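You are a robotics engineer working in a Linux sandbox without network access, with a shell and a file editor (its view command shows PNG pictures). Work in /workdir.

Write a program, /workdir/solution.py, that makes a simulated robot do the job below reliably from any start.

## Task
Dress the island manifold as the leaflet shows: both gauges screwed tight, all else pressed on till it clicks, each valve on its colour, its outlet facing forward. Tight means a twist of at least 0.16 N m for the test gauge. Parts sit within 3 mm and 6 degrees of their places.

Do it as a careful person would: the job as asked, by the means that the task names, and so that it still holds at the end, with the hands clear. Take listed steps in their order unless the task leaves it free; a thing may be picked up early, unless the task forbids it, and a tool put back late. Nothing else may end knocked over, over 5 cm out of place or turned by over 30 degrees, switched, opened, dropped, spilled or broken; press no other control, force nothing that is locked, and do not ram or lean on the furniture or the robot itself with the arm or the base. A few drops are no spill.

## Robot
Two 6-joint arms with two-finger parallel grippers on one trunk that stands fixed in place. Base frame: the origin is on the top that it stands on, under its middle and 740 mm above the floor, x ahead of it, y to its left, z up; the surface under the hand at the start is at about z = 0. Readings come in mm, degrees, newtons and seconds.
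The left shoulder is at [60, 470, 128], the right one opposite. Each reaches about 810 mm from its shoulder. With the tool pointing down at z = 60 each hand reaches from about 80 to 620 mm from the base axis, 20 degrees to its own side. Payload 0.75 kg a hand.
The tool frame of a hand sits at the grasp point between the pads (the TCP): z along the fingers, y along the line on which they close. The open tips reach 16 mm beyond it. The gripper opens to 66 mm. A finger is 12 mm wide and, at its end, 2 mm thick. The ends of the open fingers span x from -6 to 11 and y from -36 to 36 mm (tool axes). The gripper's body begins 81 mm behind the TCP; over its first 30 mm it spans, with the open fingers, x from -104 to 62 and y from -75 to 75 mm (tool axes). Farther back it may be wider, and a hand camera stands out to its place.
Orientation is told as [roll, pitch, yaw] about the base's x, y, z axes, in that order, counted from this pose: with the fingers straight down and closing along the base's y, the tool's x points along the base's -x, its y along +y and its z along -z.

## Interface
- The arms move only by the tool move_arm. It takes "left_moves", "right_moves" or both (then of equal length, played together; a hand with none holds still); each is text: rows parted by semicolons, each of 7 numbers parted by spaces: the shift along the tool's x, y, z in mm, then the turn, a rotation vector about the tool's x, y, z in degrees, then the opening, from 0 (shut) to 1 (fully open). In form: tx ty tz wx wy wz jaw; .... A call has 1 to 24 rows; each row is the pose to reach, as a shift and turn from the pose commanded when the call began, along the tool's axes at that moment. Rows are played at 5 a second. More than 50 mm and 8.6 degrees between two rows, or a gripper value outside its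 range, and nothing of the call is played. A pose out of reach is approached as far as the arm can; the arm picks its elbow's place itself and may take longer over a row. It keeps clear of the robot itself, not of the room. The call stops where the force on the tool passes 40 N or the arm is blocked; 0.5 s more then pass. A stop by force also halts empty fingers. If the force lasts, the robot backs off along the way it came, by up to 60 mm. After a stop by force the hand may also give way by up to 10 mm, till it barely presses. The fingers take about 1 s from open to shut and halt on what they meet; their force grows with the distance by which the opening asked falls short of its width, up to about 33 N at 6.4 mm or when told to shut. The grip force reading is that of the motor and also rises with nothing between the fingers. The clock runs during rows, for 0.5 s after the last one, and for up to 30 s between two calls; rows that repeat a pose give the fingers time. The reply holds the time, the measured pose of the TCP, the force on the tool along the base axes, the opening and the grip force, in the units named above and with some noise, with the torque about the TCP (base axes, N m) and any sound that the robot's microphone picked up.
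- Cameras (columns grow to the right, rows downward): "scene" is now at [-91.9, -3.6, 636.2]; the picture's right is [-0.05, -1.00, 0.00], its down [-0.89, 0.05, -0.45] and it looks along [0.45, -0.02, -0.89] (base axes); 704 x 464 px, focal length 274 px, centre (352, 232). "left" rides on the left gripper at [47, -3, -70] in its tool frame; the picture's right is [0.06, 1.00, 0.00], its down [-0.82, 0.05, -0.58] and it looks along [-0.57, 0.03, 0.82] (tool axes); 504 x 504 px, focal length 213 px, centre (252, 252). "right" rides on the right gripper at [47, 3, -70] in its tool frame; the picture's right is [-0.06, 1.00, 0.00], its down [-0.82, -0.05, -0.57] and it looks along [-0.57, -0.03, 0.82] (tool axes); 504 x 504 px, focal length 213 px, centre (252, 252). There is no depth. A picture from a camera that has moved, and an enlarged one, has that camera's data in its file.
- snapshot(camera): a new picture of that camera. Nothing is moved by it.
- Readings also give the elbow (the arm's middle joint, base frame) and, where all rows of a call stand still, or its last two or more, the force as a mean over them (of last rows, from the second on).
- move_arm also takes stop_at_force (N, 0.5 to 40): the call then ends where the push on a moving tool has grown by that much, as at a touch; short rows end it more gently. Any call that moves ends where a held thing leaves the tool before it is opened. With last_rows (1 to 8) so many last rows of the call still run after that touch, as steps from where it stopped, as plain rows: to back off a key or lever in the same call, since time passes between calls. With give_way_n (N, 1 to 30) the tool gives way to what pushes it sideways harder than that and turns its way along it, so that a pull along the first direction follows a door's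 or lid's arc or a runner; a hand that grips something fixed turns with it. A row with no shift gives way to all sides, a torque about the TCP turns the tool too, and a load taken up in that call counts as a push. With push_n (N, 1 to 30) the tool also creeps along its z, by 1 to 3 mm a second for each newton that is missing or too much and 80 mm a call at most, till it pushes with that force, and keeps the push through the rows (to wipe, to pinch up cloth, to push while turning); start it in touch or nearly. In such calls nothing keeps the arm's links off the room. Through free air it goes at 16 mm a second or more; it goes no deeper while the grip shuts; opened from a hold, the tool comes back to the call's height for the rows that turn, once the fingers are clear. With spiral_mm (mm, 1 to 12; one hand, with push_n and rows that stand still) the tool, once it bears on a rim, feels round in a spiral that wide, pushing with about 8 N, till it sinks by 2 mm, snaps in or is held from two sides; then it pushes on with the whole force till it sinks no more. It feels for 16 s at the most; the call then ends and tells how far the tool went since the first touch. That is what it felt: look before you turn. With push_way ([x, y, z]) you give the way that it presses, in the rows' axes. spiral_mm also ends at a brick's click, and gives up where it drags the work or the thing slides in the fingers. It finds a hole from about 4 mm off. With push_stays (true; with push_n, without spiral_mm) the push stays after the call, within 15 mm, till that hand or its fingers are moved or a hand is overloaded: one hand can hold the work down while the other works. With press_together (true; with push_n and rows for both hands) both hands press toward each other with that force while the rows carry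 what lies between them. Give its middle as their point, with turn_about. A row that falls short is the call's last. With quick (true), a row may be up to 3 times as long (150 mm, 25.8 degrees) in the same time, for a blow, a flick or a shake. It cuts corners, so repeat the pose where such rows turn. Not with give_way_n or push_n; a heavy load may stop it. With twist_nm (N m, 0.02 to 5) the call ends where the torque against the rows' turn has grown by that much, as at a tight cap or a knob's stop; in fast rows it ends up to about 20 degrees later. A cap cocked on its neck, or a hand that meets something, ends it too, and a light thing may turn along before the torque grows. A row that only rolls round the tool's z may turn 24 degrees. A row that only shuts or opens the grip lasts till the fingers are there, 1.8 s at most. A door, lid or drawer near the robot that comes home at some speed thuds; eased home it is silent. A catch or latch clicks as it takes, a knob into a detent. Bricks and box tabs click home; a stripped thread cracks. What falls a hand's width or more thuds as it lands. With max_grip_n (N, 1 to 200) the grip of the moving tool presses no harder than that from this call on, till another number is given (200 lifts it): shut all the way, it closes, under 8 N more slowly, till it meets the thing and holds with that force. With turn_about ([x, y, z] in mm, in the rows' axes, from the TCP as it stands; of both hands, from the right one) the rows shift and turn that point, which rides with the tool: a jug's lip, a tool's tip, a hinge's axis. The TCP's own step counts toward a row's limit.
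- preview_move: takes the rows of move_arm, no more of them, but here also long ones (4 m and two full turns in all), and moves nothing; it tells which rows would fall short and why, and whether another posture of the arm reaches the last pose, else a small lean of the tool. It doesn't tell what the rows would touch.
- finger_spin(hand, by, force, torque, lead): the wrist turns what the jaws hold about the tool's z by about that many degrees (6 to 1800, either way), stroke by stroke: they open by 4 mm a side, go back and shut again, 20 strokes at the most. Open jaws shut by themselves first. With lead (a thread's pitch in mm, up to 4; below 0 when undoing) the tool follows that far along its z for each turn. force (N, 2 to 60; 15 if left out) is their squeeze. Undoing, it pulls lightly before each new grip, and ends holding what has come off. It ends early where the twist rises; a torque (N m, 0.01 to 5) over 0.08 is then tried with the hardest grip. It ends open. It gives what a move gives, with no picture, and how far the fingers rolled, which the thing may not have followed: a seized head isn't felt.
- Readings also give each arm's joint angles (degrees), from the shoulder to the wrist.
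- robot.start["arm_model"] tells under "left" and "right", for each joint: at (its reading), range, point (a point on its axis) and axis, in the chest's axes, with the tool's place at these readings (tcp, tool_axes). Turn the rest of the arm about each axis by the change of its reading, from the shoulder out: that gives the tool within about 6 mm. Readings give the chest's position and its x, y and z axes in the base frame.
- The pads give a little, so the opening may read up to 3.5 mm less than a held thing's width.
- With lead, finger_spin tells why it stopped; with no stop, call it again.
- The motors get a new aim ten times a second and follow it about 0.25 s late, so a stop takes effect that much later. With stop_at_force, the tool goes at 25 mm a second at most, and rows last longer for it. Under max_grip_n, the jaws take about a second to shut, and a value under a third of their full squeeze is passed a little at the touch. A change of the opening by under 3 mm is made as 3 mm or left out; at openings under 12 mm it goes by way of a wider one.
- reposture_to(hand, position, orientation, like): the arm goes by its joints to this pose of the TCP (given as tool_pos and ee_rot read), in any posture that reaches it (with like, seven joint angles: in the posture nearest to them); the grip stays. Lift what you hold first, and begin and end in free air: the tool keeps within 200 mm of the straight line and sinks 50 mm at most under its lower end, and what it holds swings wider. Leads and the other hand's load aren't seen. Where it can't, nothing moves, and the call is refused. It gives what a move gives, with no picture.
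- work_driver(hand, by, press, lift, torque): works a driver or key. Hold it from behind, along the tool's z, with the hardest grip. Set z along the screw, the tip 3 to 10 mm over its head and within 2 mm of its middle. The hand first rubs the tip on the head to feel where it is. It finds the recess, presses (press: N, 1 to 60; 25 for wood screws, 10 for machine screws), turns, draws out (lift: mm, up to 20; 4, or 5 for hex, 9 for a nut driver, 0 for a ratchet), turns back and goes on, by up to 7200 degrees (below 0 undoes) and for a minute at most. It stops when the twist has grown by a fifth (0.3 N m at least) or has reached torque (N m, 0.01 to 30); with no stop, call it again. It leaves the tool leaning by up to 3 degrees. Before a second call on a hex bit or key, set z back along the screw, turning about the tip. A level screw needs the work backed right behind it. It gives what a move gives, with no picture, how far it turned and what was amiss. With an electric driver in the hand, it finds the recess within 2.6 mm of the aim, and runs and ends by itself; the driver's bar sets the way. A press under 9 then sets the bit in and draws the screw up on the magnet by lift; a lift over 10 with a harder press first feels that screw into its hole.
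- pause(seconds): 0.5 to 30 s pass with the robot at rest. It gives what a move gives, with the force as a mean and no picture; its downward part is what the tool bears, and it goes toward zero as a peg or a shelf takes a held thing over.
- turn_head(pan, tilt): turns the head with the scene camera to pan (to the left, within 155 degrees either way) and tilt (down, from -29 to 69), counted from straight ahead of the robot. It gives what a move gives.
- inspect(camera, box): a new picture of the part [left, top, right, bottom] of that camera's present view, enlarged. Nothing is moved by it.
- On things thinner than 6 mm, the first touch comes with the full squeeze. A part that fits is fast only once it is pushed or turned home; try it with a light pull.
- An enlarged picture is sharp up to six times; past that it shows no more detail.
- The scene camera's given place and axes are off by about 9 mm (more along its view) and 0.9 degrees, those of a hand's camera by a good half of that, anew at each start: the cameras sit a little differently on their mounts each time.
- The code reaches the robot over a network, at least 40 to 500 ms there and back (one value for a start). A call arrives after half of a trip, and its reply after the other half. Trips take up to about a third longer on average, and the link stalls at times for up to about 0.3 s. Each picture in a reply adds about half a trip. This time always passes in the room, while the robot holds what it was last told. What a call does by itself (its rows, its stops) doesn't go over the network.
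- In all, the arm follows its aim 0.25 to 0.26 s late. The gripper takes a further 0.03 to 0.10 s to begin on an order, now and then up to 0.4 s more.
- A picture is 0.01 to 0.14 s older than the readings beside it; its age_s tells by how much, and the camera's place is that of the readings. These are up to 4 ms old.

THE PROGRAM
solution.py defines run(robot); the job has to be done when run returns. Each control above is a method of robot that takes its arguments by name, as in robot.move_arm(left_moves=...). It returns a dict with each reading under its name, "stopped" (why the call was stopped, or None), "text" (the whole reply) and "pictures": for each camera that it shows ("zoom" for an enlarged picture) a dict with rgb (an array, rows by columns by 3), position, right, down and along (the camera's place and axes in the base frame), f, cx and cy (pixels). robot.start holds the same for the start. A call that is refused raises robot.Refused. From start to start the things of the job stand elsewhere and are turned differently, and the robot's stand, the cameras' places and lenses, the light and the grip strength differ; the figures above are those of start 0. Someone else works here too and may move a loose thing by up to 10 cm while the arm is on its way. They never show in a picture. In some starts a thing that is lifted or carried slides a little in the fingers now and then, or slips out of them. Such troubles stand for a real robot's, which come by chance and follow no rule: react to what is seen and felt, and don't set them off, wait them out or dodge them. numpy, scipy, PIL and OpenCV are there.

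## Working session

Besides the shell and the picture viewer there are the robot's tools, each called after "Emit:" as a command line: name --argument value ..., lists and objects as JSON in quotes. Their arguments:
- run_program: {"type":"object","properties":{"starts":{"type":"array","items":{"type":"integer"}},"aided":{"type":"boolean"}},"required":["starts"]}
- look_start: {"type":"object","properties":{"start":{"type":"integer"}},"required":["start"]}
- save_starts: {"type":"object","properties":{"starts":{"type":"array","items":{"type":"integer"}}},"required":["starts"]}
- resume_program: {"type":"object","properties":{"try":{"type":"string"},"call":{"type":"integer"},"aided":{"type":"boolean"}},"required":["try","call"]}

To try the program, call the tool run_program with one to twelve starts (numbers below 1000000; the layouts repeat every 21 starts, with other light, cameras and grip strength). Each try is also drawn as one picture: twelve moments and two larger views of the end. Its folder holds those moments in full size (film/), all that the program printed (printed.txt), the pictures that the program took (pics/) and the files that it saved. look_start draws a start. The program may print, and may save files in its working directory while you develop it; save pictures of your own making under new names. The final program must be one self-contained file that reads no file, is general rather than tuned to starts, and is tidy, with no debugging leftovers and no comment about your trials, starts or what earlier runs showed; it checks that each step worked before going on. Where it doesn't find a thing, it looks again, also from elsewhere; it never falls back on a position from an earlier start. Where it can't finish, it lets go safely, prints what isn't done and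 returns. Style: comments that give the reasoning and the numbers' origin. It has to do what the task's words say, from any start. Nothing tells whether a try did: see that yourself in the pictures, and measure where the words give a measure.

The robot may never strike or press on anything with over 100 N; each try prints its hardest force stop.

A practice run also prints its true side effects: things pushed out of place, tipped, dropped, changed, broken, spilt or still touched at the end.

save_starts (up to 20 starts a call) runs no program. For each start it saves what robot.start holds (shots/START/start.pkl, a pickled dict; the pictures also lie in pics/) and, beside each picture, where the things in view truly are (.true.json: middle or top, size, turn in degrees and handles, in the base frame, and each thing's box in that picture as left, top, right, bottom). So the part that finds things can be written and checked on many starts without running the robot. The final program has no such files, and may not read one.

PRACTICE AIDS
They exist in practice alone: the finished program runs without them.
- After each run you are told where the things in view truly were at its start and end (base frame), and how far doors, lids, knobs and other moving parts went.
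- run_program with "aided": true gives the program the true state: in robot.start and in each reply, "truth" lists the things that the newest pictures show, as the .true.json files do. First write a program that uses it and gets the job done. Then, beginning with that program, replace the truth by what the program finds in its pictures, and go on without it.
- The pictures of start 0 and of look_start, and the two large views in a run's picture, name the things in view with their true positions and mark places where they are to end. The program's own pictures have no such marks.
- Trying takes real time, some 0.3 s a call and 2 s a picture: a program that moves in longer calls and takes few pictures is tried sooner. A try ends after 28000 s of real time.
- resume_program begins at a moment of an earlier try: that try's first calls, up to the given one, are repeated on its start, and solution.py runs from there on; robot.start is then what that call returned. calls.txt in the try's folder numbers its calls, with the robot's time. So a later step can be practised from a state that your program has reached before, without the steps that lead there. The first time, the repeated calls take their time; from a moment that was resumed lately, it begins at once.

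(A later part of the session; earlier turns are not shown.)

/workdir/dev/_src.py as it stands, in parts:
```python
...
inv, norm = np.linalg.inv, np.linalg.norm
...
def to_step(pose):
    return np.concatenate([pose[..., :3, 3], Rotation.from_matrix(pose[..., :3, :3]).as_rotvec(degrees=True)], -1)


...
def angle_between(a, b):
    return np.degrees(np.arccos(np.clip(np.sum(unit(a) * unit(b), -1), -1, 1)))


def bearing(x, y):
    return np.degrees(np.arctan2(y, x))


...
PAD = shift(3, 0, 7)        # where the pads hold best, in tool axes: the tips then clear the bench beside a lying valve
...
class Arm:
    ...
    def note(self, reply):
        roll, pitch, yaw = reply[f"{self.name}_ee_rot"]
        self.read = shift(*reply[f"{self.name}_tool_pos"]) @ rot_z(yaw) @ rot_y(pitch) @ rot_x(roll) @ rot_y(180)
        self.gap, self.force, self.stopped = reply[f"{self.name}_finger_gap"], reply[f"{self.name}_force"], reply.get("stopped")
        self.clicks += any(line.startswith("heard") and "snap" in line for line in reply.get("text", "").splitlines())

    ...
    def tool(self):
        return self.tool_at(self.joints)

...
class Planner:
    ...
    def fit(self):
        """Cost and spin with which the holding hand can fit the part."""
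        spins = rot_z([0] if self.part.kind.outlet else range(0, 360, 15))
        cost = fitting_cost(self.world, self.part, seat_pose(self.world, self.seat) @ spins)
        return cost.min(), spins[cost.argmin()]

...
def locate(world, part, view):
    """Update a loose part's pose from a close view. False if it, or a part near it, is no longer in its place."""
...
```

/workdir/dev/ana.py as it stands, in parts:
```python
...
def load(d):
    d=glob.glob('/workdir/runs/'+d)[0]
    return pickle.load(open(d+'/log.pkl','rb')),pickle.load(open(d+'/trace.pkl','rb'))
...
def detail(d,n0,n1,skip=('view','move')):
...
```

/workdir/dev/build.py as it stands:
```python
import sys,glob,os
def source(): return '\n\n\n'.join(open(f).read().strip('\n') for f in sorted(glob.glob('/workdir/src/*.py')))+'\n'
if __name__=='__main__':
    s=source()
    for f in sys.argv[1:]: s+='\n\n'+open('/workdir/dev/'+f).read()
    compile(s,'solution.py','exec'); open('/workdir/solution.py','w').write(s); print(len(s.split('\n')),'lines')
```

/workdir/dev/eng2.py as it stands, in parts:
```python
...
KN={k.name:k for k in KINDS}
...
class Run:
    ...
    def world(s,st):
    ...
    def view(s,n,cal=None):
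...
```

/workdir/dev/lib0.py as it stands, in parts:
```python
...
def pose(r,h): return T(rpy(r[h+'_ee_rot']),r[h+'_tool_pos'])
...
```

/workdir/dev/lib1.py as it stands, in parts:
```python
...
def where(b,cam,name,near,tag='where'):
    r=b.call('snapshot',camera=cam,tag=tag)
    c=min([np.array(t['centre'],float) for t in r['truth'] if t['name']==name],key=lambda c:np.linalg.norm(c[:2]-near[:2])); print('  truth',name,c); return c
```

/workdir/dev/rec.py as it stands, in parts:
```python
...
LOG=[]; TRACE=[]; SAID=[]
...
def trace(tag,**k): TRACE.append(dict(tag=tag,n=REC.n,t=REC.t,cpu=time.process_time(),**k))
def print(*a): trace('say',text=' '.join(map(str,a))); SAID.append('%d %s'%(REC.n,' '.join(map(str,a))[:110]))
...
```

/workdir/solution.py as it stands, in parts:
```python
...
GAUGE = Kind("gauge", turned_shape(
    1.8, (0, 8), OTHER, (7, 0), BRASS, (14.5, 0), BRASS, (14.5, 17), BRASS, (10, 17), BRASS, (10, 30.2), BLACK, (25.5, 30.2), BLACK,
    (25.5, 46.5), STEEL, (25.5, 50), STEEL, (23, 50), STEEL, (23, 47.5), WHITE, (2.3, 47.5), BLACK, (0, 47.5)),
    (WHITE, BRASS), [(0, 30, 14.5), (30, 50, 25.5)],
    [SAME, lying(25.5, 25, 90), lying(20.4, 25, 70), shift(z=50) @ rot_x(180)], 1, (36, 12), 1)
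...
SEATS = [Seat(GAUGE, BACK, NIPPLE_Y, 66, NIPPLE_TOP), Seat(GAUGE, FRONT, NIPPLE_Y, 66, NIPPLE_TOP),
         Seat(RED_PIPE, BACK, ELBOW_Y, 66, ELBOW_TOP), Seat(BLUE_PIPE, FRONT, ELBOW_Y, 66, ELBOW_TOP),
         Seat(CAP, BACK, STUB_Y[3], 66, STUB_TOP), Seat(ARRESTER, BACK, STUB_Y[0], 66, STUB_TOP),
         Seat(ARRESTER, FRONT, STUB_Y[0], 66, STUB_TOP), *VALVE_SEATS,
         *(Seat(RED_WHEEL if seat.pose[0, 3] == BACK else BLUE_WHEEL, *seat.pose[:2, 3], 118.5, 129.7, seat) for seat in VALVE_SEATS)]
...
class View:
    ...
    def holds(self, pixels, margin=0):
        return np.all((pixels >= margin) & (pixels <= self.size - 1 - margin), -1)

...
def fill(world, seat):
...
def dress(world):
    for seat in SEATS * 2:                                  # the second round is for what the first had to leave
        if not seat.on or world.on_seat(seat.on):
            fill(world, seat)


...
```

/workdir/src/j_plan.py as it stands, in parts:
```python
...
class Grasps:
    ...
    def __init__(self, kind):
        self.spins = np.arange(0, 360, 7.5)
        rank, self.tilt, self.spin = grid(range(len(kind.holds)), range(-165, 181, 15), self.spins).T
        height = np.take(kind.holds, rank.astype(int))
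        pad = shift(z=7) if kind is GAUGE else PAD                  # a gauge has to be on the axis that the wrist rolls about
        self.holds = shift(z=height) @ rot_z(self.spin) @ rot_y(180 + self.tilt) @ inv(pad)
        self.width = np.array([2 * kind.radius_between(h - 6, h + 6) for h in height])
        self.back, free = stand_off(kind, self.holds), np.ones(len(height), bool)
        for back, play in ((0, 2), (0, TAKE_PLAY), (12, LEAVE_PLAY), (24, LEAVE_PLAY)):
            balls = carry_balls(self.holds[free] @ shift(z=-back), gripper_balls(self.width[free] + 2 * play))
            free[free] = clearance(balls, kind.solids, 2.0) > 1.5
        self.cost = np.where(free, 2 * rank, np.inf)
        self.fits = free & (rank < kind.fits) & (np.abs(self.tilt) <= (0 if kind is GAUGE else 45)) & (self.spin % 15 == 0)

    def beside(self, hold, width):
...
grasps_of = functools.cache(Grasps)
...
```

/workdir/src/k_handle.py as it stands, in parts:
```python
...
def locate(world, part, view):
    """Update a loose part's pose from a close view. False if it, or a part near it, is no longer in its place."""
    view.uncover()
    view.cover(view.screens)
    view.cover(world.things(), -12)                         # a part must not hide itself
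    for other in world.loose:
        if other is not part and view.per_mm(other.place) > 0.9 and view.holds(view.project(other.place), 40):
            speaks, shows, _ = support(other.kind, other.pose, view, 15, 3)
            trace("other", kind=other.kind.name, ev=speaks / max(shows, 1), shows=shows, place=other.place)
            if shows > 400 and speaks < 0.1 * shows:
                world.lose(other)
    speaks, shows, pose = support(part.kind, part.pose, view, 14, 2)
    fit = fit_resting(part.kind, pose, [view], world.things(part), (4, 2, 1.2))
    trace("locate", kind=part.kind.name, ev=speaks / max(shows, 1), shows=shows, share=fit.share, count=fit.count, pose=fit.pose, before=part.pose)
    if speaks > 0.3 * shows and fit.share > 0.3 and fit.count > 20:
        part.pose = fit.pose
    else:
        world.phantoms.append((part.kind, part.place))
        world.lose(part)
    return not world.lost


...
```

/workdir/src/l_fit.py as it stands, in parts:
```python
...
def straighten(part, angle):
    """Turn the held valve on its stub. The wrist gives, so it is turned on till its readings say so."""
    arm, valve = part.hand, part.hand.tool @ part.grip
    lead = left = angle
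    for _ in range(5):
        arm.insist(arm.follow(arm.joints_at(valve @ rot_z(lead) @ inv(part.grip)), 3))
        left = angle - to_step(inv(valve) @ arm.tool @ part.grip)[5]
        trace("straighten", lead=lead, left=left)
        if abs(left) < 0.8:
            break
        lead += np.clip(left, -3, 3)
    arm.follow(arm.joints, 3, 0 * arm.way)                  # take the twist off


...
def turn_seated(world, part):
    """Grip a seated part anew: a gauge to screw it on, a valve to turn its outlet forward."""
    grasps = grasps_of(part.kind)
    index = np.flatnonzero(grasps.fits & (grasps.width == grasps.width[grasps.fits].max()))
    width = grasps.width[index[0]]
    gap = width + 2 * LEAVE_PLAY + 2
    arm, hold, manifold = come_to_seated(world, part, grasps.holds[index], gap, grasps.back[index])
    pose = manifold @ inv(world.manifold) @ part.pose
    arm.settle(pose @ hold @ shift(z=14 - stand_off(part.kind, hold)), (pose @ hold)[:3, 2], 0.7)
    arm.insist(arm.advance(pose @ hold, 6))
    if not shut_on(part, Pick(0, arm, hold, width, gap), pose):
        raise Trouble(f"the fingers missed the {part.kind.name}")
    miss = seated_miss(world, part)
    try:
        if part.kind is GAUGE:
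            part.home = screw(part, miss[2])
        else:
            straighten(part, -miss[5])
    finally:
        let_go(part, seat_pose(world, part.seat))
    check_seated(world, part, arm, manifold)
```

```bash
cd /workdir/dev; export OMP_NUM_THREADS=1 OPENBLAS_NUM_THREADS=1; cat > t25.py <<'E'
from eng2 import *
import builtins
for run in ('021_start0','021_start3','021_start5'):
    R=Run(run); seen=collections.Counter()
    for t in R.T:
        if t['tag']=='locate' and ('pipe' in t['kind'] or t['count']<60) and seen[t['kind']]<4:
            seen[t['kind']]+=1
            v=R.view(t['n']); w=v.w
            part=min((p for p in w.loose if p.kind.name==t['kind']),key=lambda p:norm(p.pose[:3,3]-t['before'][:3,3]))
            out=[]; trace=lambda tag,**k: out.append((tag,k))
            locate.__globals__['trace']=trace
            ok=locate(w,part,v); k=out[-1][1]
            print(run,t['n'],t['kind'],'old %.2f %d'%(t['share'],t['count']),'new %.2f %d ev %.2f'%(k['share'],k['count'],k['ev']),ok,k['pose'][:3,3].round(1),'others',[round(float(o['ev']),2) for g,o in out if g=='other'])
E
python3 t25.py
```

```text
021_start0 300 red pipe old 0.63 31 new 0.74 52 ev 0.52 True [504.5 350.3   6. ] others [0.64]
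021_start0 302 red pipe old 0.46 23 new 0.66 47 ev 0.50 True [504.2 350.4   6. ] others [0.65]
021_start0 312 red pipe old 0.64 34 new 0.77 59 ev 0.34 True [504.6 353.5   6. ] others [0.63]
021_start0 314 red pipe old 0.72 39 new 0.76 61 ev 0.52 True [504.3 353.6   6. ] others [0.85]
021_start0 544 blue pipe old 0.69 36 new 0.90 69 ev 0.76 True [490.  296.2   6. ] others [0.72]
021_start0 546 blue pipe old 0.50 24 new 0.87 62 ev 0.74 True [490.1 296.1   6. ] others [0.69]
021_start0 556 blue pipe old 0.46 24 new 0.86 61 ev 0.67 True [491.  298.3   6. ] others [1.0]
021_start0 566 blue pipe old 0.33 19 new 0.78 62 ev 0.58 True [490.7 298.7   6. ] others [0.96]
021_start3 185 gauge old 0.09 20 new 0.08 18 ev -0.29 False [709.3 153.6  11.8] others []
021_start3 245 gauge old 0.00 1 new 0.00 0 ev -0.93 False [674.6 145.4  11.8] others []
021_start3 303 gauge old 0.00 0 new 0.01 2 ev -0.76 False [694.5 148.4  11.8] others []
021_start3 376 gauge old 0.23 53 new 0.20 46 ev 0.59 False [ 607.8 -508.    11.8] others []
021_start3 1707 red pipe old 0.63 34 new 0.79 60 ev 0.55 True [419.4 388.5   6. ] others [0.57, 0.84]
021_start3 1709 red pipe old 0.69 38 new 0.75 59 ev 0.67 True [419.3 388.5   6. ] others [0.55, 0.85]
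021_start3 1711 red pipe old 0.49 27 new 0.67 52 ev 0.56 True [419.4 388.8   6. ] others [0.58, 0.78]
021_start3 1721 red pipe old 0.12 7 new 0.84 62 ev 0.43 True [420.  388.5   6. ] others [0.53, 0.66]
021_start3 1814 blue pipe old 0.09 5 new 0.92 67 ev 0.78 True [425.1 332.7   6. ] others [0.66]
021_start3 1824 blue pipe old 0.69 35 new 0.92 70 ev 0.85 True [424.9 332.9   6. ] others [0.58]
021_start3 1826 blue pipe old 0.50 25 new 0.86 62 ev 0.85 True [423.  331.4   6. ] others [0.61]
021_start3 1836 blue pipe old 0.67 31 new 0.88 60 ev 0.78 True [425.1 332.9   6. ] others [0.64]
021_start3 2082 arrester old 0.06 7 new 0.07 9 ev -0.69 False [ 184.9 -253.3   14.1] others []
021_start3 3457 blue handwheel old 0.09 10 new 0.06 7 ev -0.19 False [ 392.1 -320.9    0. ] others []
021_start5 245 red pipe old 0.32 15 new 0.64 47 ev 0.60 True [405.7 288.5   6. ] others [0.81, 0.64]
021_start5 255 red pipe old 0.44 22 new 0.66 49 ev 0.54 True [405.8 288.2   6. ] others [0.82]
021_start5 265 red pipe old 0.55 27 new 0.71 53 ev 0.57 True [406.  288.2   6. ] others [0.8]
021_start5 275 red pipe old 0.40 21 new 0.65 50 ev 0.59 True [405.8 288.    6. ] others [0.8]
021_start5 376 blue pipe old 0.70 37 new 0.87 68 ev 0.69 True [395.4 232.8   6. ] others [0.71]
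021_start5 383 blue pipe old 0.80 86 new 0.86 103 ev 0.91 True [395.4 233.4   6. ] others [0.68, 0.79]
```

```bash
cd /workdir; python3 - <<'E'
def sub(f,a,b):
    s=open('/workdir/'+f).read(); assert s.count(a)==1,(f,a,s.count(a)); open('/workdir/'+f,'w').write(s.replace(a,b))
sub('src/k_handle.py','if speaks > 0.3 * shows and fit.share > 0.3 and fit.count > 20:','if fit.share > (0.3 if speaks > 0.3 * shows else 0.55) and fit.count > 20:')
E
cd dev; python3 build.py rec.py
```

```text
2396 lines
```

Emit:
run_program --starts '[5,16,3,6]'

```text
start 5: the program ran to its end; ended at 1811 s after 1018 calls; force stops 0; side effects: none; picture: runs/026_start5/film.png
truly, at the start (base frame, mm): red banded valve middle [326.0, 421.0, 12.0], turned 144.0 degrees; red handwheel middle [330.0, -271.0, 10.0], turned 33.0 degrees; yellow banded valve middle [176.0, 241.0, 12.0], turned 86.0 degrees; red handwheel middle [203.0, -133.0, 10.0], turned -136.0 degrees; blue banded valve middle [193.0, 464.0, 12.0], turned -71.0 degrees; blue handwheel middle [263.0, -266.0, 10.0], turned -101.0 degrees; green banded valve middle [80.0, 259.0, 12.0], turned -41.0 degrees; blue handwheel middle [432.0, -425.0, 10.0], turned 85.0 degrees; white banded valve middle [100.0, 85.0, 12.0], turned -106.0 degrees; blue handwheel middle [448.0, -212.0, 10.0], turned -108.0 degrees; test gauge middle [189.0, 51.0, 25.0], turned 93.0 degrees; water hammer arrester middle [522.0, 356.0, 13.0], turned -105.0 degrees; red supply pipe middle [408.0, 292.0, 61.0], turned -101.0 degrees; test gauge middle [246.0, -448.0, 25.0], turned 158.0 degrees; water hammer arrester middle [97.0, -335.0, 13.0], turned -24.0 degrees; blue supply pipe middle [397.0, 237.0, 61.0], turned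 -101.0 degrees
truly, at the end (base frame, mm): red banded valve middle [354.0, -25.0, 98.0], turned -90.0 degrees; red handwheel middle [361.0, -25.0, 128.0], turned -43.0 degrees; yellow banded valve middle [355.0, -85.0, 98.0], turned -90.0 degrees; red handwheel middle [362.0, -86.0, 128.0], turned -48.0 degrees; blue banded valve middle [271.0, -25.0, 98.0], turned -90.0 degrees; blue handwheel middle [278.0, -85.0, 128.0], turned 100.0 degrees; green banded valve middle [271.0, -85.0, 98.0], turned -89.0 degrees; blue handwheel middle [278.0, -25.0, 128.0], turned -142.0 degrees; white banded valve middle [271.0, -145.0, 98.0], turned -91.0 degrees; blue handwheel middle [278.0, -145.0, 128.0], turned 33.0 degrees; test gauge middle [362.0, 100.0, 91.0], turned 149.0 degrees; water hammer arrester middle [362.0, 35.0, 113.0], turned -61.0 degrees; red supply pipe middle [362.0, 160.0, 121.0], turned -109.0 degrees; test gauge middle [278.0, 100.0, 91.0], turned -105.0 degrees; water hammer arrester middle [278.0, 35.0, 113.0], turned 105.0 degrees; blue supply pipe middle [278.0, 160.0, 121.0], turned 152.0 degrees
215 front gauge: the gauge doesn't go onto its seat
461 front arrester: the right arm was stopped: stopped in row 5 (right hand): the held thing left the tool; the co
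1018 The manifold is dressed.
calls 1018 pics 303 sim 1811 cpu 234 real 2096

start 16: the program ran to its end; ended at 1880 s after 1033 calls; force stops 0; side effects: none; picture: runs/026_start16/film.png
truly, at the start (base frame, mm): red banded valve middle [324.0, 262.0, 12.0], turned -91.0 degrees; red handwheel middle [564.0, -499.0, 10.0], turned 98.0 degrees; yellow banded valve middle [211.0, 397.0, 12.0], turned -5.0 degrees; red handwheel middle [156.0, 35.0, 10.0], turned 68.0 degrees; blue banded valve middle [297.0, 190.0, 12.0], turned 24.0 degrees; blue handwheel middle [171.0, -137.0, 10.0], turned -137.0 degrees; green banded valve middle [393.0, 383.0, 12.0], turned 71.0 degrees; blue handwheel middle [233.0, -428.0, 10.0], turned -55.0 degrees; white banded valve middle [32.0, 85.0, 12.0], turned 69.0 degrees; blue handwheel middle [438.0, -196.0, 10.0], turned 9.0 degrees; test gauge middle [412.0, -291.0, 25.0], turned -161.0 degrees; water hammer arrester middle [220.0, 291.0, 13.0], turned 98.0 degrees; red supply pipe middle [434.0, 315.0, 61.0], turned -85.0 degrees; test gauge middle [195.0, -508.0, 25.0], turned 85.0 degrees; water hammer arrester middle [474.0, -384.0, 13.0], turned 50.0 degrees; blue supply pipe middle [439.0, 259.0, 61.0], turned -85.0 degrees
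truly, at the end (base frame, mm): red banded valve middle [355.0, -74.0, 98.0], turned -95.0 degrees; red handwheel middle [362.0, -75.0, 128.0], turned -59.0 degrees; yellow banded valve middle [355.0, -135.0, 98.0], turned -89.0 degrees; red handwheel middle [362.0, -135.0, 128.0], turned -113.0 degrees; blue banded valve middle [271.0, -75.0, 98.0], turned -92.0 degrees; blue handwheel middle [278.0, -75.0, 128.0], turned -78.0 degrees; green banded valve middle [271.0, -135.0, 98.0], turned -90.0 degrees; blue handwheel middle [278.0, -135.0, 128.0], turned 56.0 degrees; white banded valve middle [271.0, -196.0, 98.0], turned -85.0 degrees; blue handwheel middle [278.0, -195.0, 128.0], turned -172.0 degrees; test gauge middle [362.0, 50.0, 91.0], turned 51.0 degrees; water hammer arrester middle [278.0, -15.0, 113.0], turned 28.0 degrees; red supply pipe middle [362.0, 110.0, 121.0], turned -93.0 degrees; test gauge middle [278.0, 50.0, 91.0], turned 80.0 degrees; water hammer arrester middle [362.0, -15.0, 113.0], turned 90.0 degrees; blue supply pipe middle [278.0, 110.0, 121.0], turned 111.0 degrees
340 back arrester: the left arm was stopped: stopped in row 6 (left hand): the held thing left the tool; the comma
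624 front blue valve: the left arm was stopped: stopped in row 5 (left hand): the held thing left the tool; the co
732 front white valve: the right arm finds no free way
1033 Not done: back red valve, front white valve
calls 1033 pics 297 sim 1880 cpu 244 real 2085

start 3: the program ran to its end; ended at 2128 s after 1062 calls; force stops 0; side effects: none; picture: runs/026_start3/film.png
truly, at the start (base frame, mm): red banded valve middle [418.0, 249.0, 12.0], turned 94.0 degrees; red handwheel middle [190.0, 103.0, 10.0], turned 92.0 degrees; yellow banded valve middle [507.0, 236.0, 12.0], turned 133.0 degrees; red handwheel middle [103.0, 49.0, 10.0], turned -103.0 degrees; blue banded valve middle [146.0, 273.0, 12.0], turned 97.0 degrees; blue handwheel middle [196.0, -73.0, 10.0], turned -144.0 degrees; green banded valve middle [203.0, 388.0, 12.0], turned -160.0 degrees; blue handwheel middle [108.0, -180.0, 10.0], turned 34.0 degrees; white banded valve middle [496.0, 491.0, 12.0], turned -133.0 degrees; blue handwheel middle [404.0, -305.0, 10.0], turned -39.0 degrees; test gauge middle [353.0, -479.0, 25.0], turned -99.0 degrees; water hammer arrester middle [327.0, 366.0, 13.0], turned -85.0 degrees; red supply pipe middle [415.0, 389.0, 61.0], turned -84.0 degrees; test gauge middle [362.0, -209.0, 25.0], turned 29.0 degrees; water hammer arrester middle [244.0, -267.0, 13.0], turned -24.0 degrees; blue supply pipe middle [420.0, 333.0, 61.0], turned -84.0 degrees
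truly, at the end (base frame, mm): red banded valve middle [354.0, -25.0, 98.0], turned -90.0 degrees; red handwheel middle [361.0, -85.0, 128.0], turned 62.0 degrees; yellow banded valve middle [355.0, -86.0, 98.0], turned -85.0 degrees; red handwheel middle [361.0, -26.0, 128.0], turned 168.0 degrees; blue banded valve middle [270.0, -26.0, 98.0], turned -90.0 degrees; blue handwheel middle [278.0, -145.0, 128.0], turned -26.0 degrees; green banded valve middle [271.0, -85.0, 98.0], turned -90.0 degrees; blue handwheel middle [277.0, -26.0, 128.0], turned 107.0 degrees; white banded valve middle [271.0, -145.0, 98.0], turned -90.0 degrees; blue handwheel middle [278.0, -85.0, 128.0], turned 49.0 degrees; test gauge middle [362.0, 100.0, 91.0], turned 62.0 degrees; water hammer arrester middle [278.0, 35.0, 113.0], turned 165.0 degrees; red supply pipe middle [362.0, 160.0, 121.0], turned -83.0 degrees; test gauge middle [278.0, 100.0, 91.0], turned -13.0 degrees; water hammer arrester middle [362.0, 35.0, 113.0], turned -73.0 degrees; blue supply pipe middle [278.0, 160.0, 121.0], turned 88.0 degrees
787 front white valve: the left arm was stopped: stopped in row 6 (left hand): the held thing left the tool; the c
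1062 Not done: back yellow valve
calls 1062 pics 310 sim 2128 cpu 242 real 2336

start 6: the program ran to its end; ended at 1987 s after 1031 calls; force stops 0; side effects: none; picture: runs/026_start6/film.png
truly, at the start (base frame, mm): red banded valve middle [194.0, 249.0, 12.0], turned 63.0 degrees; red handwheel middle [147.0, -316.0, 10.0], turned -160.0 degrees; yellow banded valve middle [220.0, 119.0, 32.0], turned 47.0 degrees; red handwheel middle [255.0, -398.0, 10.0], turned 9.0 degrees; blue banded valve middle [436.0, 122.0, 12.0], turned 116.0 degrees; blue handwheel middle [196.0, -178.0, 10.0], turned -27.0 degrees; green banded valve middle [535.0, 263.0, 12.0], turned -172.0 degrees; blue handwheel middle [183.0, -404.0, 10.0], turned 77.0 degrees; white banded valve middle [200.0, 359.0, 12.0], turned 169.0 degrees; blue handwheel middle [139.0, -104.0, 10.0], turned -135.0 degrees; test gauge middle [438.0, -45.0, 25.0], turned 162.0 degrees; water hammer arrester middle [298.0, 250.0, 13.0], turned -30.0 degrees; red supply pipe middle [422.0, 355.0, 61.0], turned -69.0 degrees; test gauge middle [471.0, -284.0, 25.0], turned -164.0 degrees; water hammer arrester middle [296.0, -267.0, 13.0], turned 52.0 degrees; blue supply pipe middle [442.0, 303.0, 61.0], turned -69.0 degrees
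truly, at the end (base frame, mm): red banded valve middle [355.0, -25.0, 98.0], turned -90.0 degrees; red handwheel middle [361.0, -87.0, 128.0], turned -26.0 degrees; yellow banded valve middle [354.0, -86.0, 98.0], turned -90.0 degrees; red handwheel middle [362.0, -25.0, 128.0], turned -74.0 degrees; blue banded valve middle [271.0, -25.0, 98.0], turned -91.0 degrees; blue handwheel middle [278.0, -85.0, 128.0], turned 78.0 degrees; green banded valve middle [271.0, -85.0, 98.0], turned -93.0 degrees; blue handwheel middle [278.0, -145.0, 128.0], turned -133.0 degrees; white banded valve middle [271.0, -145.0, 98.0], turned -90.0 degrees; blue handwheel middle [278.0, -25.0, 128.0], turned 117.0 degrees; test gauge middle [278.0, 100.0, 91.0], turned 170.0 degrees; water hammer arrester middle [278.0, 35.0, 113.0], turned -178.0 degrees; red supply pipe middle [362.0, 160.0, 121.0], turned -107.0 degrees; test gauge middle [362.0, 100.0, 91.0], turned -19.0 degrees; water hammer arrester middle [362.0, 35.0, 113.0], turned 167.0 degrees; blue supply pipe middle [278.0, 160.0, 121.0], turned 123.0 degrees
1031 The manifold is dressed.
calls 1031 pics 284 sim 1987 cpu 245 real 2208
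```

```bash
cd /workdir/dev; python3 ana.py 026_start16 | grep -E "turn_seated|SAY|press_on" | cut -c1-150; python3 - <<'E'
import ana
L,T=ana.load('026_start16')
ns=[t['n'] for t in T if t['tag']=='do' and t['what']=='turn_seated']
f=[t['n'] for t in T if t['tag']=='do' and t['what']=='fit_part' and t['n']<ns[0]][-1]
ana.detail('026_start16',f,ns[1]+1,skip=('view','move','sight','settle','held'))
E
```

```text
340 SAY back arrester: the left arm was stopped: stopped in row 6 (left hand): the held thing left the tool; the commanded pose is now the measured on
516  965 turn_seated red valve [359, -73, 98]  | calls 14 pics 4 sim 24 cpu 4
530  990 turn_seated red valve [359, -73, 98]  | calls 14 pics 4 sim 24 cpu 4
544 1014 turn_seated red valve [359, -73, 98]  | calls 15 pics 4 sim 26 cpu 4
624 SAY front blue valve: the left arm was stopped: stopped in row 5 (left hand): the held thing left the tool; the commanded pose is now the measured
732 SAY front white valve: the right arm finds no free way | calls 1 pics 0
799 1473 turn_seated white valve [275, -192, 98]  | calls 15 pics 4 sim 25 cpu 4
814 1499 turn_seated white valve [275, -192, 98]  | calls 14 pics 4 sim 25 cpu 4
828 1524 turn_seated white valve [275, -192, 98]  | calls 13 pics 4 sim 22 cpu 5
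1033 SAY Not done: back red valve, front white valve | calls 0 pics 0
494 do what=fit_part kind=red valve place=[317.7, 271.6, 12.5]
498 hover miss=[-2.0, 2.6, 20.9, 2.0, 2.1, -1.0]
503 hover miss=[-0.1, 0.3, -0.6, 0.2, -0.0, -0.1]
507 entered miss=[0.7, 0.1, -6.6, -0.2, -1.6, -1.4] force=[3.1, 5.3, 5.1] push=4
508 press push=6 miss=[1.0, 0.5, 7.1] force=[6.8, 9.3, 10.2] clicks=0 stopped=None
509 press push=10 miss=[1.5, 0.8, 5.3] force=[5.0, 8.2, 15.5] clicks=0 stopped=None
510 press push=14 miss=[1.5, 0.8, 4.9] force=[4.2, 5.0, 17.4] clicks=0 stopped=None
511 press push=18 miss=[0.7, 0.4, -0.5] force=[-1.3, 0.0, 13.2] clicks=1 stopped=None
516 seated kind=red valve share=0.84 count=285 miss=[-0.4, 0.3, -0.1, 1.4, -0.1, -6.3] doubt=[0.2, 0.1, 0.2, 0.2, 0.2, 0.3] votes=1.03
516 do what=turn_seated kind=red valve place=[358.7, -72.5, 97.8]
520 seated kind=red valve share=0.81 count=240 miss=[-0.4, 0.3, -0.1, 1.2, -0.2, -6.3] doubt=[0.2, 0.1, 0.2, 0.2, 0.2, 0.3] votes=1.34
525 straighten lead=6.35 left=0.18
530 seated kind=red valve share=0.8 count=261 miss=[-0.3, 0.2, -0.2, 0.6, 0.2, -6.1] doubt=[0.2, 0.1, 0.2, 0.2, 0.2, 0.3] votes=1.39
530 do what=turn_seated kind=red valve place=[358.7, -72.5, 97.8]
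```

```bash
cd /workdir/dev; export OMP_NUM_THREADS=1 OPENBLAS_NUM_THREADS=1; cat > t26.py <<'E'
from eng2 import *
for run in sys.argv[1:]:
    R=Run(run); T=R.T
    for i,t in enumerate(T):
        if t['tag']=='do' and t['what']=='fit_part' and 'valve' in t['kind']:
            seg=[]
            for u in T[i+1:]:
                if u['tag']=='do': break
                seg.append(u)
            ent=[u for u in seg if u['tag']=='entered']; se=[u for u in seg if u['tag']=='seated']; pr=[u for u in seg if u['tag']=='press']
            if not ent or not se or not pr: continue
            h=[u for u in seg if u['tag']=='held'][-1]; g=h['grip']; hold=inv(g)
            w=R.world([u for u in seg if u['tag']=='view'][-1]['state'])
            nm='left' if 'left_moves' in R.L[pr[0]['n']-1]['args'] else 'right'; a=w.arms[nm=='right']
            ys=[]
            for u in pr:
                a.note(R.L[u['n']-1]); ys.append(to_step(inv(h['tool']@g)@a.tool@g)[3:])
            print(run[-7:],t['n'],t['kind'][:6],nm[0],'h%.0f tilt%.0f spin%.0f'%((hold@PAD)[2,3],angle_between(hold[:3,2],-Z),bearing(*hold[:2,1])),'gap',R.L[pr[0]['n']-1][nm+'_finger_gap'],R.L[pr[-1]['n']-1][nm+'_finger_gap'],'ent %.1f'%ent[-1]['miss'][5],'tool',np.round(ys[-2:],1).tolist(),'clk',pr[-1]['clicks'],'end %.1f'%se[-1]['miss'][5])
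E
python3 t26.py 026_start16 026_start3 026_start5 026_start6; python3 - <<'E'
import ana
L,T=ana.load('026_start16')
for e in L[522:528]: print(e['n'],e['stack'][-2:],[ (k[-6:],e[k]) for k in e if k.startswith('right') and k[6:] in('ee_rot','wrist_torque','finger_gap')])
E
```

```text
start16 494 red va r h44 tilt1 spin-72 gap 21.1 19.6 ent -1.4 tool [[-0.2, 2.0, 1.7], [0.3, 1.7, 1.5]] clk 1 end -6.3
start16 589 yellow r h43 tilt2 spin-60 gap 19.8 19.8 ent -0.6 tool [[0.5, 0.4, 0.6], [0.5, 0.4, 0.6]] clk 1 end 0.7
start16 655 blue v r h43 tilt0 spin-73 gap 20.0 19.8 ent 0.4 tool [[0.2, 1.5, -0.4], [0.4, 1.4, -0.4]] clk 1 end -1.3
start16 706 green  r h46 tilt5 spin-63 gap 20.0 20.0 ent 0.4 tool [[-1.7, 2.0, -0.3], [-1.3, 2.0, -0.5]] clk 1 end 0.3
start16 769 white  r h47 tilt1 spin-104 gap 21.6 19.6 ent 0.3 tool [[-0.2, 0.1, -0.3], [0.2, -0.1, -0.5]] clk 1 end 4.6
_start3 524 red va r h45 tilt10 spin89 gap 22.3 22.3 ent 0.6 tool [[-0.0, 0.2, -0.8], [0.3, 0.0, -0.7]] clk 1 end -0.8
_start3 584 yellow r h49 tilt4 spin71 gap 21.4 19.8 ent 1.1 tool [[-0.1, -1.1, -1.2], [0.1, -1.3, -1.2]] clk 1 end 4.9
_start3 679 blue v r h43 tilt14 spin119 gap 19.5 19.5 ent 0.6 tool [[0.5, -0.3, -0.6], [0.6, -0.3, -0.5]] clk 1 end 0.4
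_start3 743 green  r h44 tilt2 spin93 gap 20.8 20.5 ent 0.2 tool [[0.6, -0.4, -0.1], [0.8, -0.3, -0.1]] clk 1 end 0.7
_start3 828 white  r h40 tilt13 spin89 gap 20.1 20.1 ent 0.9 tool [[0.4, 0.1, -0.6], [0.4, 0.0, -0.7]] clk 1 end 0.4
_start5 542 red va r h47 tilt13 spin121 gap 19.7 19.7 ent 0.5 tool [[-0.2, -0.1, -0.9], [0.2, -0.4, -1.0]] clk 1 end -0.5
_start5 605 yellow r h47 tilt2 spin60 gap 19.7 19.7 ent 0.1 tool [[-0.5, 0.1, 0.1], [-0.3, -0.1, 0.1]] clk 1 end -0.0
_start5 664 blue v r h46 tilt16 spin-60 gap 19.9 19.9 ent 0.2 tool [[0.4, -0.1, -0.1], [0.5, -0.3, 0.0]] clk 1 end 0.1
_start5 728 green  r h40 tilt13 spin91 gap 20.4 20.2 ent -0.0 tool [[-0.4, 0.5, 0.4], [-0.1, 0.4, 0.3]] clk 1 end 0.8
_start5 784 white  r h43 tilt4 spin61 gap 19.6 19.6 ent 0.8 tool [[-1.0, 0.0, -0.9], [-0.9, -0.1, -0.9]] clk 1 end -0.5
_start6 486 red va r h42 tilt14 spin88 gap 20.8 20.2 ent 0.0 tool [[0.3, 0.1, 0.0], [0.5, -0.3, -0.0]] clk 1 end 0.3
_start6 546 yellow l h42 tilt30 spin59 gap 19.8 20.0 ent -0.2 tool [[-0.8, -1.0, 0.9], [-0.9, -1.0, 1.1]] clk 0 end 0.2
_start6 664 blue v r h49 tilt2 spin-89 gap 22.4 22.4 ent -0.1 tool [[-0.2, 1.1, 0.1], [0.0, 1.0, -0.1]] clk 1 end -1.0
_start6 727 green  r h43 tilt12 spin105 gap 19.8 19.8 ent 1.4 tool [[-0.9, -1.4, -1.5], [-0.7, -1.5, -1.4]] clk 1 end -2.9
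_start6 780 white  r h44 tilt2 spin89 gap 22.4 22.4 ent 0.2 tool [[0.5, -0.1, -0.0], [0.7, -0.2, -0.1]] clk 1 end 0.3
523 ['advance', 'send'] [('ee_rot', [1.9, 11.5, -30.4]), ('torque', [-0.31, 0.12, 0.05]), ('er_gap', 37.6)]
524 ['set_jaw', 'send'] [('ee_rot', [1.7, 11.5, -30.1]), ('torque', [-0.11, 0.25, 0.08]), ('er_gap', 25.3)]
525 ['follow', 'send'] [('ee_rot', [0.8, 11.4, -24.2]), ('torque', [0.32, -0.21, -0.17]), ('er_gap', 24.4)]
526 ['follow', 'send'] [('ee_rot', [0.8, 11.4, -24.2]), ('torque', [0.26, -0.09, -0.02]), ('er_gap', 24.4)]
527 ['set_jaw', 'send'] [('ee_rot', [0.8, 11.4, -24.2]), ('torque', [0.26, -0.14, -0.01]), ('er_gap', 36.5)]
528 ['follow', 'send'] [('ee_rot', [0.4, 11.6, -24.9]), ('torque', [0.21, -0.2, -0.06]), ('er_gap', 36.5)]
```

```bash
cd /workdir/dev; cat > mkres.py <<'E'
import sys,ana,base64,zlib,pickle
L,T=ana.load(sys.argv[1]); n=int(sys.argv[2])
t=[t for t in T if t['tag']=='move' and t['n']<=n][-1]
print('resume at call',t['n'],t['seat'])
s='RESUME=%r\n'%base64.b64encode(zlib.compress(pickle.dumps(t['state']))).decode()
if len(sys.argv)>3: s+='def dress(w):\n    for seat in SEATS[%d:][:%s]: fill(w,seat)\n'%([n for n in range(17) if ['back gauge','front gauge','back red pipe','front blue pipe','back cap','back arrester','front arrester','back red valve','back yellow valve','front blue valve','front green valve','front white valve','back red handwheel on the red valve','back red handwheel on the yellow valve','front blue handwheel on the blue valve','front blue handwheel on the green valve','front blue handwheel on the white valve'][n]==t['seat']][0],sys.argv[3])
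open('res.py','w').write(s)
E
cd ..; python3 - <<'E'
def sub(f,a,b):
    s=open('/workdir/'+f).read(); assert s.count(a)==1,(f,a,s.count(a)); open('/workdir/'+f,'w').write(s.replace(a,b))
sub('src/j_plan.py','''        self.fits = free & (rank < kind.fits) & (np.abs(self.tilt) <= (0 if kind is GAUGE else 45)) & (self.spin % 15 == 0)
''','''        # Held anywhere but on its flats, a valve's hexagon turns to them under the push, and the outlet with it.
        self.on_hexagon = bool(kind.outlet) & (height > 40)
        self.fits = (free & (rank < kind.fits) & (np.abs(self.tilt) <= (0 if kind is GAUGE else 45))
                     & (self.spin % np.where(self.on_hexagon, 60, 15) == np.where(self.on_hexagon, 30, 0)))
''')
sub('src/l_fit.py','index = np.flatnonzero(grasps.fits & (grasps.width == grasps.width[grasps.fits].max()))','index = np.flatnonzero(grasps.fits & (grasps.on_hexagon | (part.kind is GAUGE)))')
sub('src/l_fit.py','trace("straighten", lead=lead, left=left)','trace("straighten", lead=lead, left=left, gap=arm.gap, torque=np.array(LOG[-1][arm.name + "_wrist_torque"]) * 10)')
E
cd dev; export OMP_NUM_THREADS=1 OPENBLAS_NUM_THREADS=1; python3 - <<'E'
from eng2 import *
g=grasps_of(KN['red valve'])
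for i in np.flatnonzero(g.fits&g.on_hexagon&(np.abs(g.tilt)<16)): print((g.tilt[i],g.spin[i],round(bearing(*g.holds[i][:2,1]))),end=' ')
E
python3 mkres.py 026_start16 516 1; python3 build.py rec.py res.py; python3 ana.py 026_start5 | sed -n 1,9p | cut -c1-140; python3 - <<'E'
import ana
ana.detail('026_start5',110,232,skip=('view','move','sight','settle','held','other','stroke','locate','trouble'))
L,T=ana.load('026_start16')
print([t['where'][-900:] for t in T if t['tag']=='trouble' and t['n']==732][0].replace('File "','').replace('solution.py','')[-700:])
E
```

```text
(np.float64(-15.0), np.float64(30.0), 120) (np.float64(-15.0), np.float64(150.0), -120) (np.float64(-15.0), np.float64(210.0), -60) (np.float64(-15.0), np.float64(330.0), 60) (np.float64(0.0), np.float64(30.0), 120) (np.float64(0.0), np.float64(150.0), -120) (np.float64(0.0), np.float64(210.0), -60) (np.float64(0.0), np.float64(330.0), 60) (np.float64(15.0), np.float64(30.0), 120) (np.float64(15.0), np.float64(150.0), -120) (np.float64(15.0), np.float64(210.0), -60) (np.float64(15.0), np.float64(330.0), 60) resume at call 516 back red valve
2404 lines
46   82 take gauge [186, 49, 25] ('left', 8) | calls 9 pics 3 sim 42 cpu 1
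55  124 fit_part gauge [186, 50, 25]  | calls 54 pics 14 sim 98 cpu 11
109  221 take gauge [239, -450, 25] ('right', 61) | calls 9 pics 3 sim 17 cpu 3
118  238 set_down gauge [240, -450, 25]  | calls 7 pics 1 sim 18 cpu 1
125  256 take gauge [89, -100, 25] ('left', 14) | calls 13 pics 3 sim 21 cpu 1
138  278 fit_part gauge [86, -99, 25]  | calls 77 pics 36 sim 122 cpu 24
215 SAY front gauge: the gauge doesn't go onto its seat | calls 2 pics 0
217  403 fit_part gauge [86, -99, 25]  | calls 46 pics 10 sim 85 cpu 8
263  487 take red pipe [406, 288, 61] ('left', 7) | calls 10 pics 3 sim 16 cpu 1
114 reached miss=[0.0, 0.4, -0.3, -0.1, -0.0, -0.1] force=[1.4, -0.2, 5.1]
118 do what=set_down kind=gauge place=[239.6, -449.9, 25.0]
125 do what=take kind=gauge place=[88.6, -99.6, 25.0]
134 reached miss=[-2.0, -0.3, -3.0, 0.0, -0.4, 0.1] force=[0.0, -5.5, 4.0]
138 do what=fit_part kind=gauge place=[85.7, -98.6, 25.0]
142 hover miss=[-0.8, -2.5, 14.2, -2.1, 0.5, -0.2]
146 hover miss=[-0.5, 0.1, 0.2, -0.1, -0.2, 0.2]
153 entered miss=[-0.2, -2.2, -5.7, -0.3, -0.3, 0.1] force=[0.3, -0.6, 3.0] push=0
156 hover miss=[-0.5, -2.0, 0.1, -0.2, -0.4, -0.1]
162 hover miss=[0.3, 0.0, 0.7, -0.1, 0.2, -0.3]
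166 entered miss=[-0.5, -2.2, -3.2, -0.5, 0.2, -0.1] force=[-1.7, 3.6, 6.2] push=4
169 hover miss=[-0.5, -0.8, 4.5, -0.1, 0.1, -0.1]
173 hover miss=[-0.4, 0.2, 1.2, -0.3, 0.5, -0.1]
177 entered miss=[0.1, -2.4, -8.1, -0.4, -0.3, -0.1] force=[0.5, -1.0, 3.2] push=4
180 hover miss=[-1.1, -3.8, -1.1, -0.3, -0.7, 0.2]
185 hover miss=[0.0, -0.1, 0.8, -0.3, -0.0, -0.3]
189 entered miss=[0.3, -2.1, -7.3, -0.5, -0.1, -0.0] force=[-1.1, 0.8, 1.6] push=4
192 hover miss=[-0.8, -2.0, -0.6, -0.4, -0.6, -0.1]
197 hover miss=[-0.5, -0.0, 0.2, -0.1, -0.1, -0.1]
200 entered miss=[0.4, -2.3, -5.2, -0.4, 0.3, 0.0] force=[1.1, -2.5, 4.0] push=0
203 hover miss=[1.7, -3.1, 2.1, -0.3, -0.2, 0.5]
209 hover miss=[0.1, -0.7, -0.7, -0.6, 0.4, -0.1]
214 entered miss=[-0.5, -2.1, -3.2, -0.4, -0.0, 0.1] force=[0.8, -0.3, 13.7] push=4
215 say text=front gauge: the gauge doesn't go onto its seat
217 do what=fit_part kind=gauge place=[85.7, -98.6, 25.0]
221 hover miss=[0.3, -0.0, 15.7, 0.1, -0.4, -0.1]
228 hover miss=[-2.3, -0.4, 1.1, -0.1, 0.6, 0.2]
ict(x._asdict(),arm=x.arm.name) if isinstance(x,Pick) else getattr(x,'name',x) for x in a]); return f(world,part,*a)
                                                                                                                                                                         ~^^^^^^^^^^^^^^^
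  ", line 1889, in take
    if not reach_for(world, part, pick):
           ~~~~~~~~~^^^^^^^^^^^^^^^^^^^
  ", line 1867, in reach_for
    world.travel(arm, arm.joints_at(planned @ shift(z=-back)))
    ~~~~~~~~~~~~^^^^^^^^^^^^^^^^^^^^^^^^^^^^^^^^^^^^^^^^^^^^^^
  ", line 1162, in travel
    raise Trouble(f"the {arm.name} arm finds no free way")
<run_path>.Trouble: the right arm finds no free way
```

Emit:
resume_program --try "026_start16" --call 516

```text
start 16: the program ran to its end; ended at 997 s after 16 calls; force stops 0; side effects: none; picture: runs/027_start16/film.png
truly, at the start (base frame, mm): red banded valve middle [324.0, 262.0, 12.0], turned -91.0 degrees; red handwheel middle [564.0, -499.0, 10.0], turned 98.0 degrees; yellow banded valve middle [211.0, 397.0, 12.0], turned -5.0 degrees; red handwheel middle [156.0, 35.0, 10.0], turned 68.0 degrees; blue banded valve middle [297.0, 190.0, 12.0], turned 24.0 degrees; blue handwheel middle [171.0, -137.0, 10.0], turned -137.0 degrees; green banded valve middle [393.0, 383.0, 12.0], turned 71.0 degrees; blue handwheel middle [233.0, -428.0, 10.0], turned -55.0 degrees; white banded valve middle [32.0, 85.0, 12.0], turned 69.0 degrees; blue handwheel middle [438.0, -196.0, 10.0], turned 9.0 degrees; test gauge middle [412.0, -291.0, 25.0], turned -161.0 degrees; water hammer arrester middle [220.0, 291.0, 13.0], turned 98.0 degrees; red supply pipe middle [434.0, 315.0, 61.0], turned -85.0 degrees; test gauge middle [195.0, -508.0, 25.0], turned 85.0 degrees; water hammer arrester middle [474.0, -384.0, 13.0], turned 50.0 degrees; blue supply pipe middle [439.0, 259.0, 61.0], turned -85.0 degrees
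truly, at the end (base frame, mm): red banded valve middle [355.0, -74.0, 99.0], turned -91.0 degrees; red handwheel middle [564.0, -499.0, 10.0], turned 98.0 degrees; yellow banded valve middle [211.0, 397.0, 12.0], turned -5.0 degrees; red handwheel middle [156.0, 35.0, 10.0], turned 68.0 degrees; blue banded valve middle [297.0, 190.0, 12.0], turned 24.0 degrees; blue handwheel middle [171.0, -137.0, 10.0], turned -137.0 degrees; green banded valve middle [393.0, 383.0, 12.0], turned 71.0 degrees; blue handwheel middle [233.0, -428.0, 10.0], turned -55.0 degrees; white banded valve middle [32.0, 85.0, 12.0], turned 69.0 degrees; blue handwheel middle [438.0, -196.0, 10.0], turned 9.0 degrees; test gauge middle [362.0, 50.0, 91.0], turned 51.0 degrees; water hammer arrester middle [278.0, -15.0, 113.0], turned 28.0 degrees; red supply pipe middle [362.0, 110.0, 121.0], turned -93.0 degrees; test gauge middle [278.0, 50.0, 91.0], turned 80.0 degrees; water hammer arrester middle [362.0, -15.0, 113.0], turned 90.0 degrees; blue supply pipe middle [278.0, 110.0, 121.0], turned 111.0 degrees
16 Not done: back yellow valve, front blue valve, front green valve, front white valve, back red handwheel on the
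calls 16 pics 5 sim 997 cpu 10 real 30
```

```bash
cd /workdir/dev; python3 - <<'E'
import ana
ana.detail('027_start16',0,99,skip=('view','move','sight','held','other','settle'))
L,T=ana.load('027_start16')
for e in L[5:]: 
    if e['name']=='move_arm': print(e['n'],e['stack'][-2:],[e[k] for k in e if k.startswith('right') and k[6:] in('ee_rot','wrist_torque','finger_gap','force')], [l for l in e['text'].splitlines() if l.startswith('heard')])
E
```

```text
1 do what=turn_seated kind=red valve place=[358.7, -72.5, 97.8]
5 seated kind=red valve share=0.84 count=268 miss=[-0.5, 0.3, -0.3, 1.2, -0.3, -6.4] doubt=[0.2, 0.1, 0.2, 0.2, 0.2, 0.3] votes=1.4
10 straighten lead=6.44 left=0.71 gap=19.8 torque=[3.5, -1.0, -1.8]
15 seated kind=red valve share=0.8 count=259 miss=[-0.8, 0.3, -0.6, 1.0, -0.1, -0.8] doubt=[0.2, 0.1, 0.2, 0.2, 0.2, 0.3] votes=1.29
16 say text=Not done: back yellow valve, front blue valve, front green valve, front white valve, back red handwheel on the red valve, back red handwheel on the yellow valve, front blue handwheel on the blue valve, front blue handwheel on the green valve, front blue handwheel on the white valve
6 ['creep_to', 'send'] [[1.5, 11.4, -30.9], [4.9, 5.5, 4.3], [-0.2, 0.2, 0.05], 30.6] []
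7 ['creep_to', 'send'] [[1.5, 11.6, -31.1], [5.1, 5.6, 3.1], [-0.14, 0.31, 0.05], 30.6] []
8 ['advance', 'send'] [[2.0, 11.4, -30.8], [2.1, 1.0, 4.8], [-0.32, 0.1, 0.06], 30.6] []
9 ['set_jaw', 'send'] [[2.0, 11.4, -30.7], [0.1, -1.3, 5.5], [-0.07, 0.17, 0.0], 19.8] []
10 ['follow', 'send'] [[1.3, 11.4, -25.2], [-10.2, -10.9, -7.4], [0.35, -0.1, -0.18], 19.8] []
11 ['follow', 'send'] [[1.3, 11.3, -25.2], [-3.4, -3.7, -5.8], [0.28, -0.15, -0.07], 19.8] []
12 ['set_jaw', 'send'] [[1.3, 11.3, -25.2], [-1.8, -4.0, -4.1], [0.22, -0.14, -0.04], 30.8] []
13 ['follow', 'send'] [[1.4, 11.3, -25.5], [-6.6, -7.1, -5.4], [0.23, -0.17, -0.03], 30.8] []
16 ['follow', 'send'] [[-3.1, 0.1, 5.0], [6.5, 0.8, 4.6], [0.1, -0.13, -0.04], 30.8] []
```

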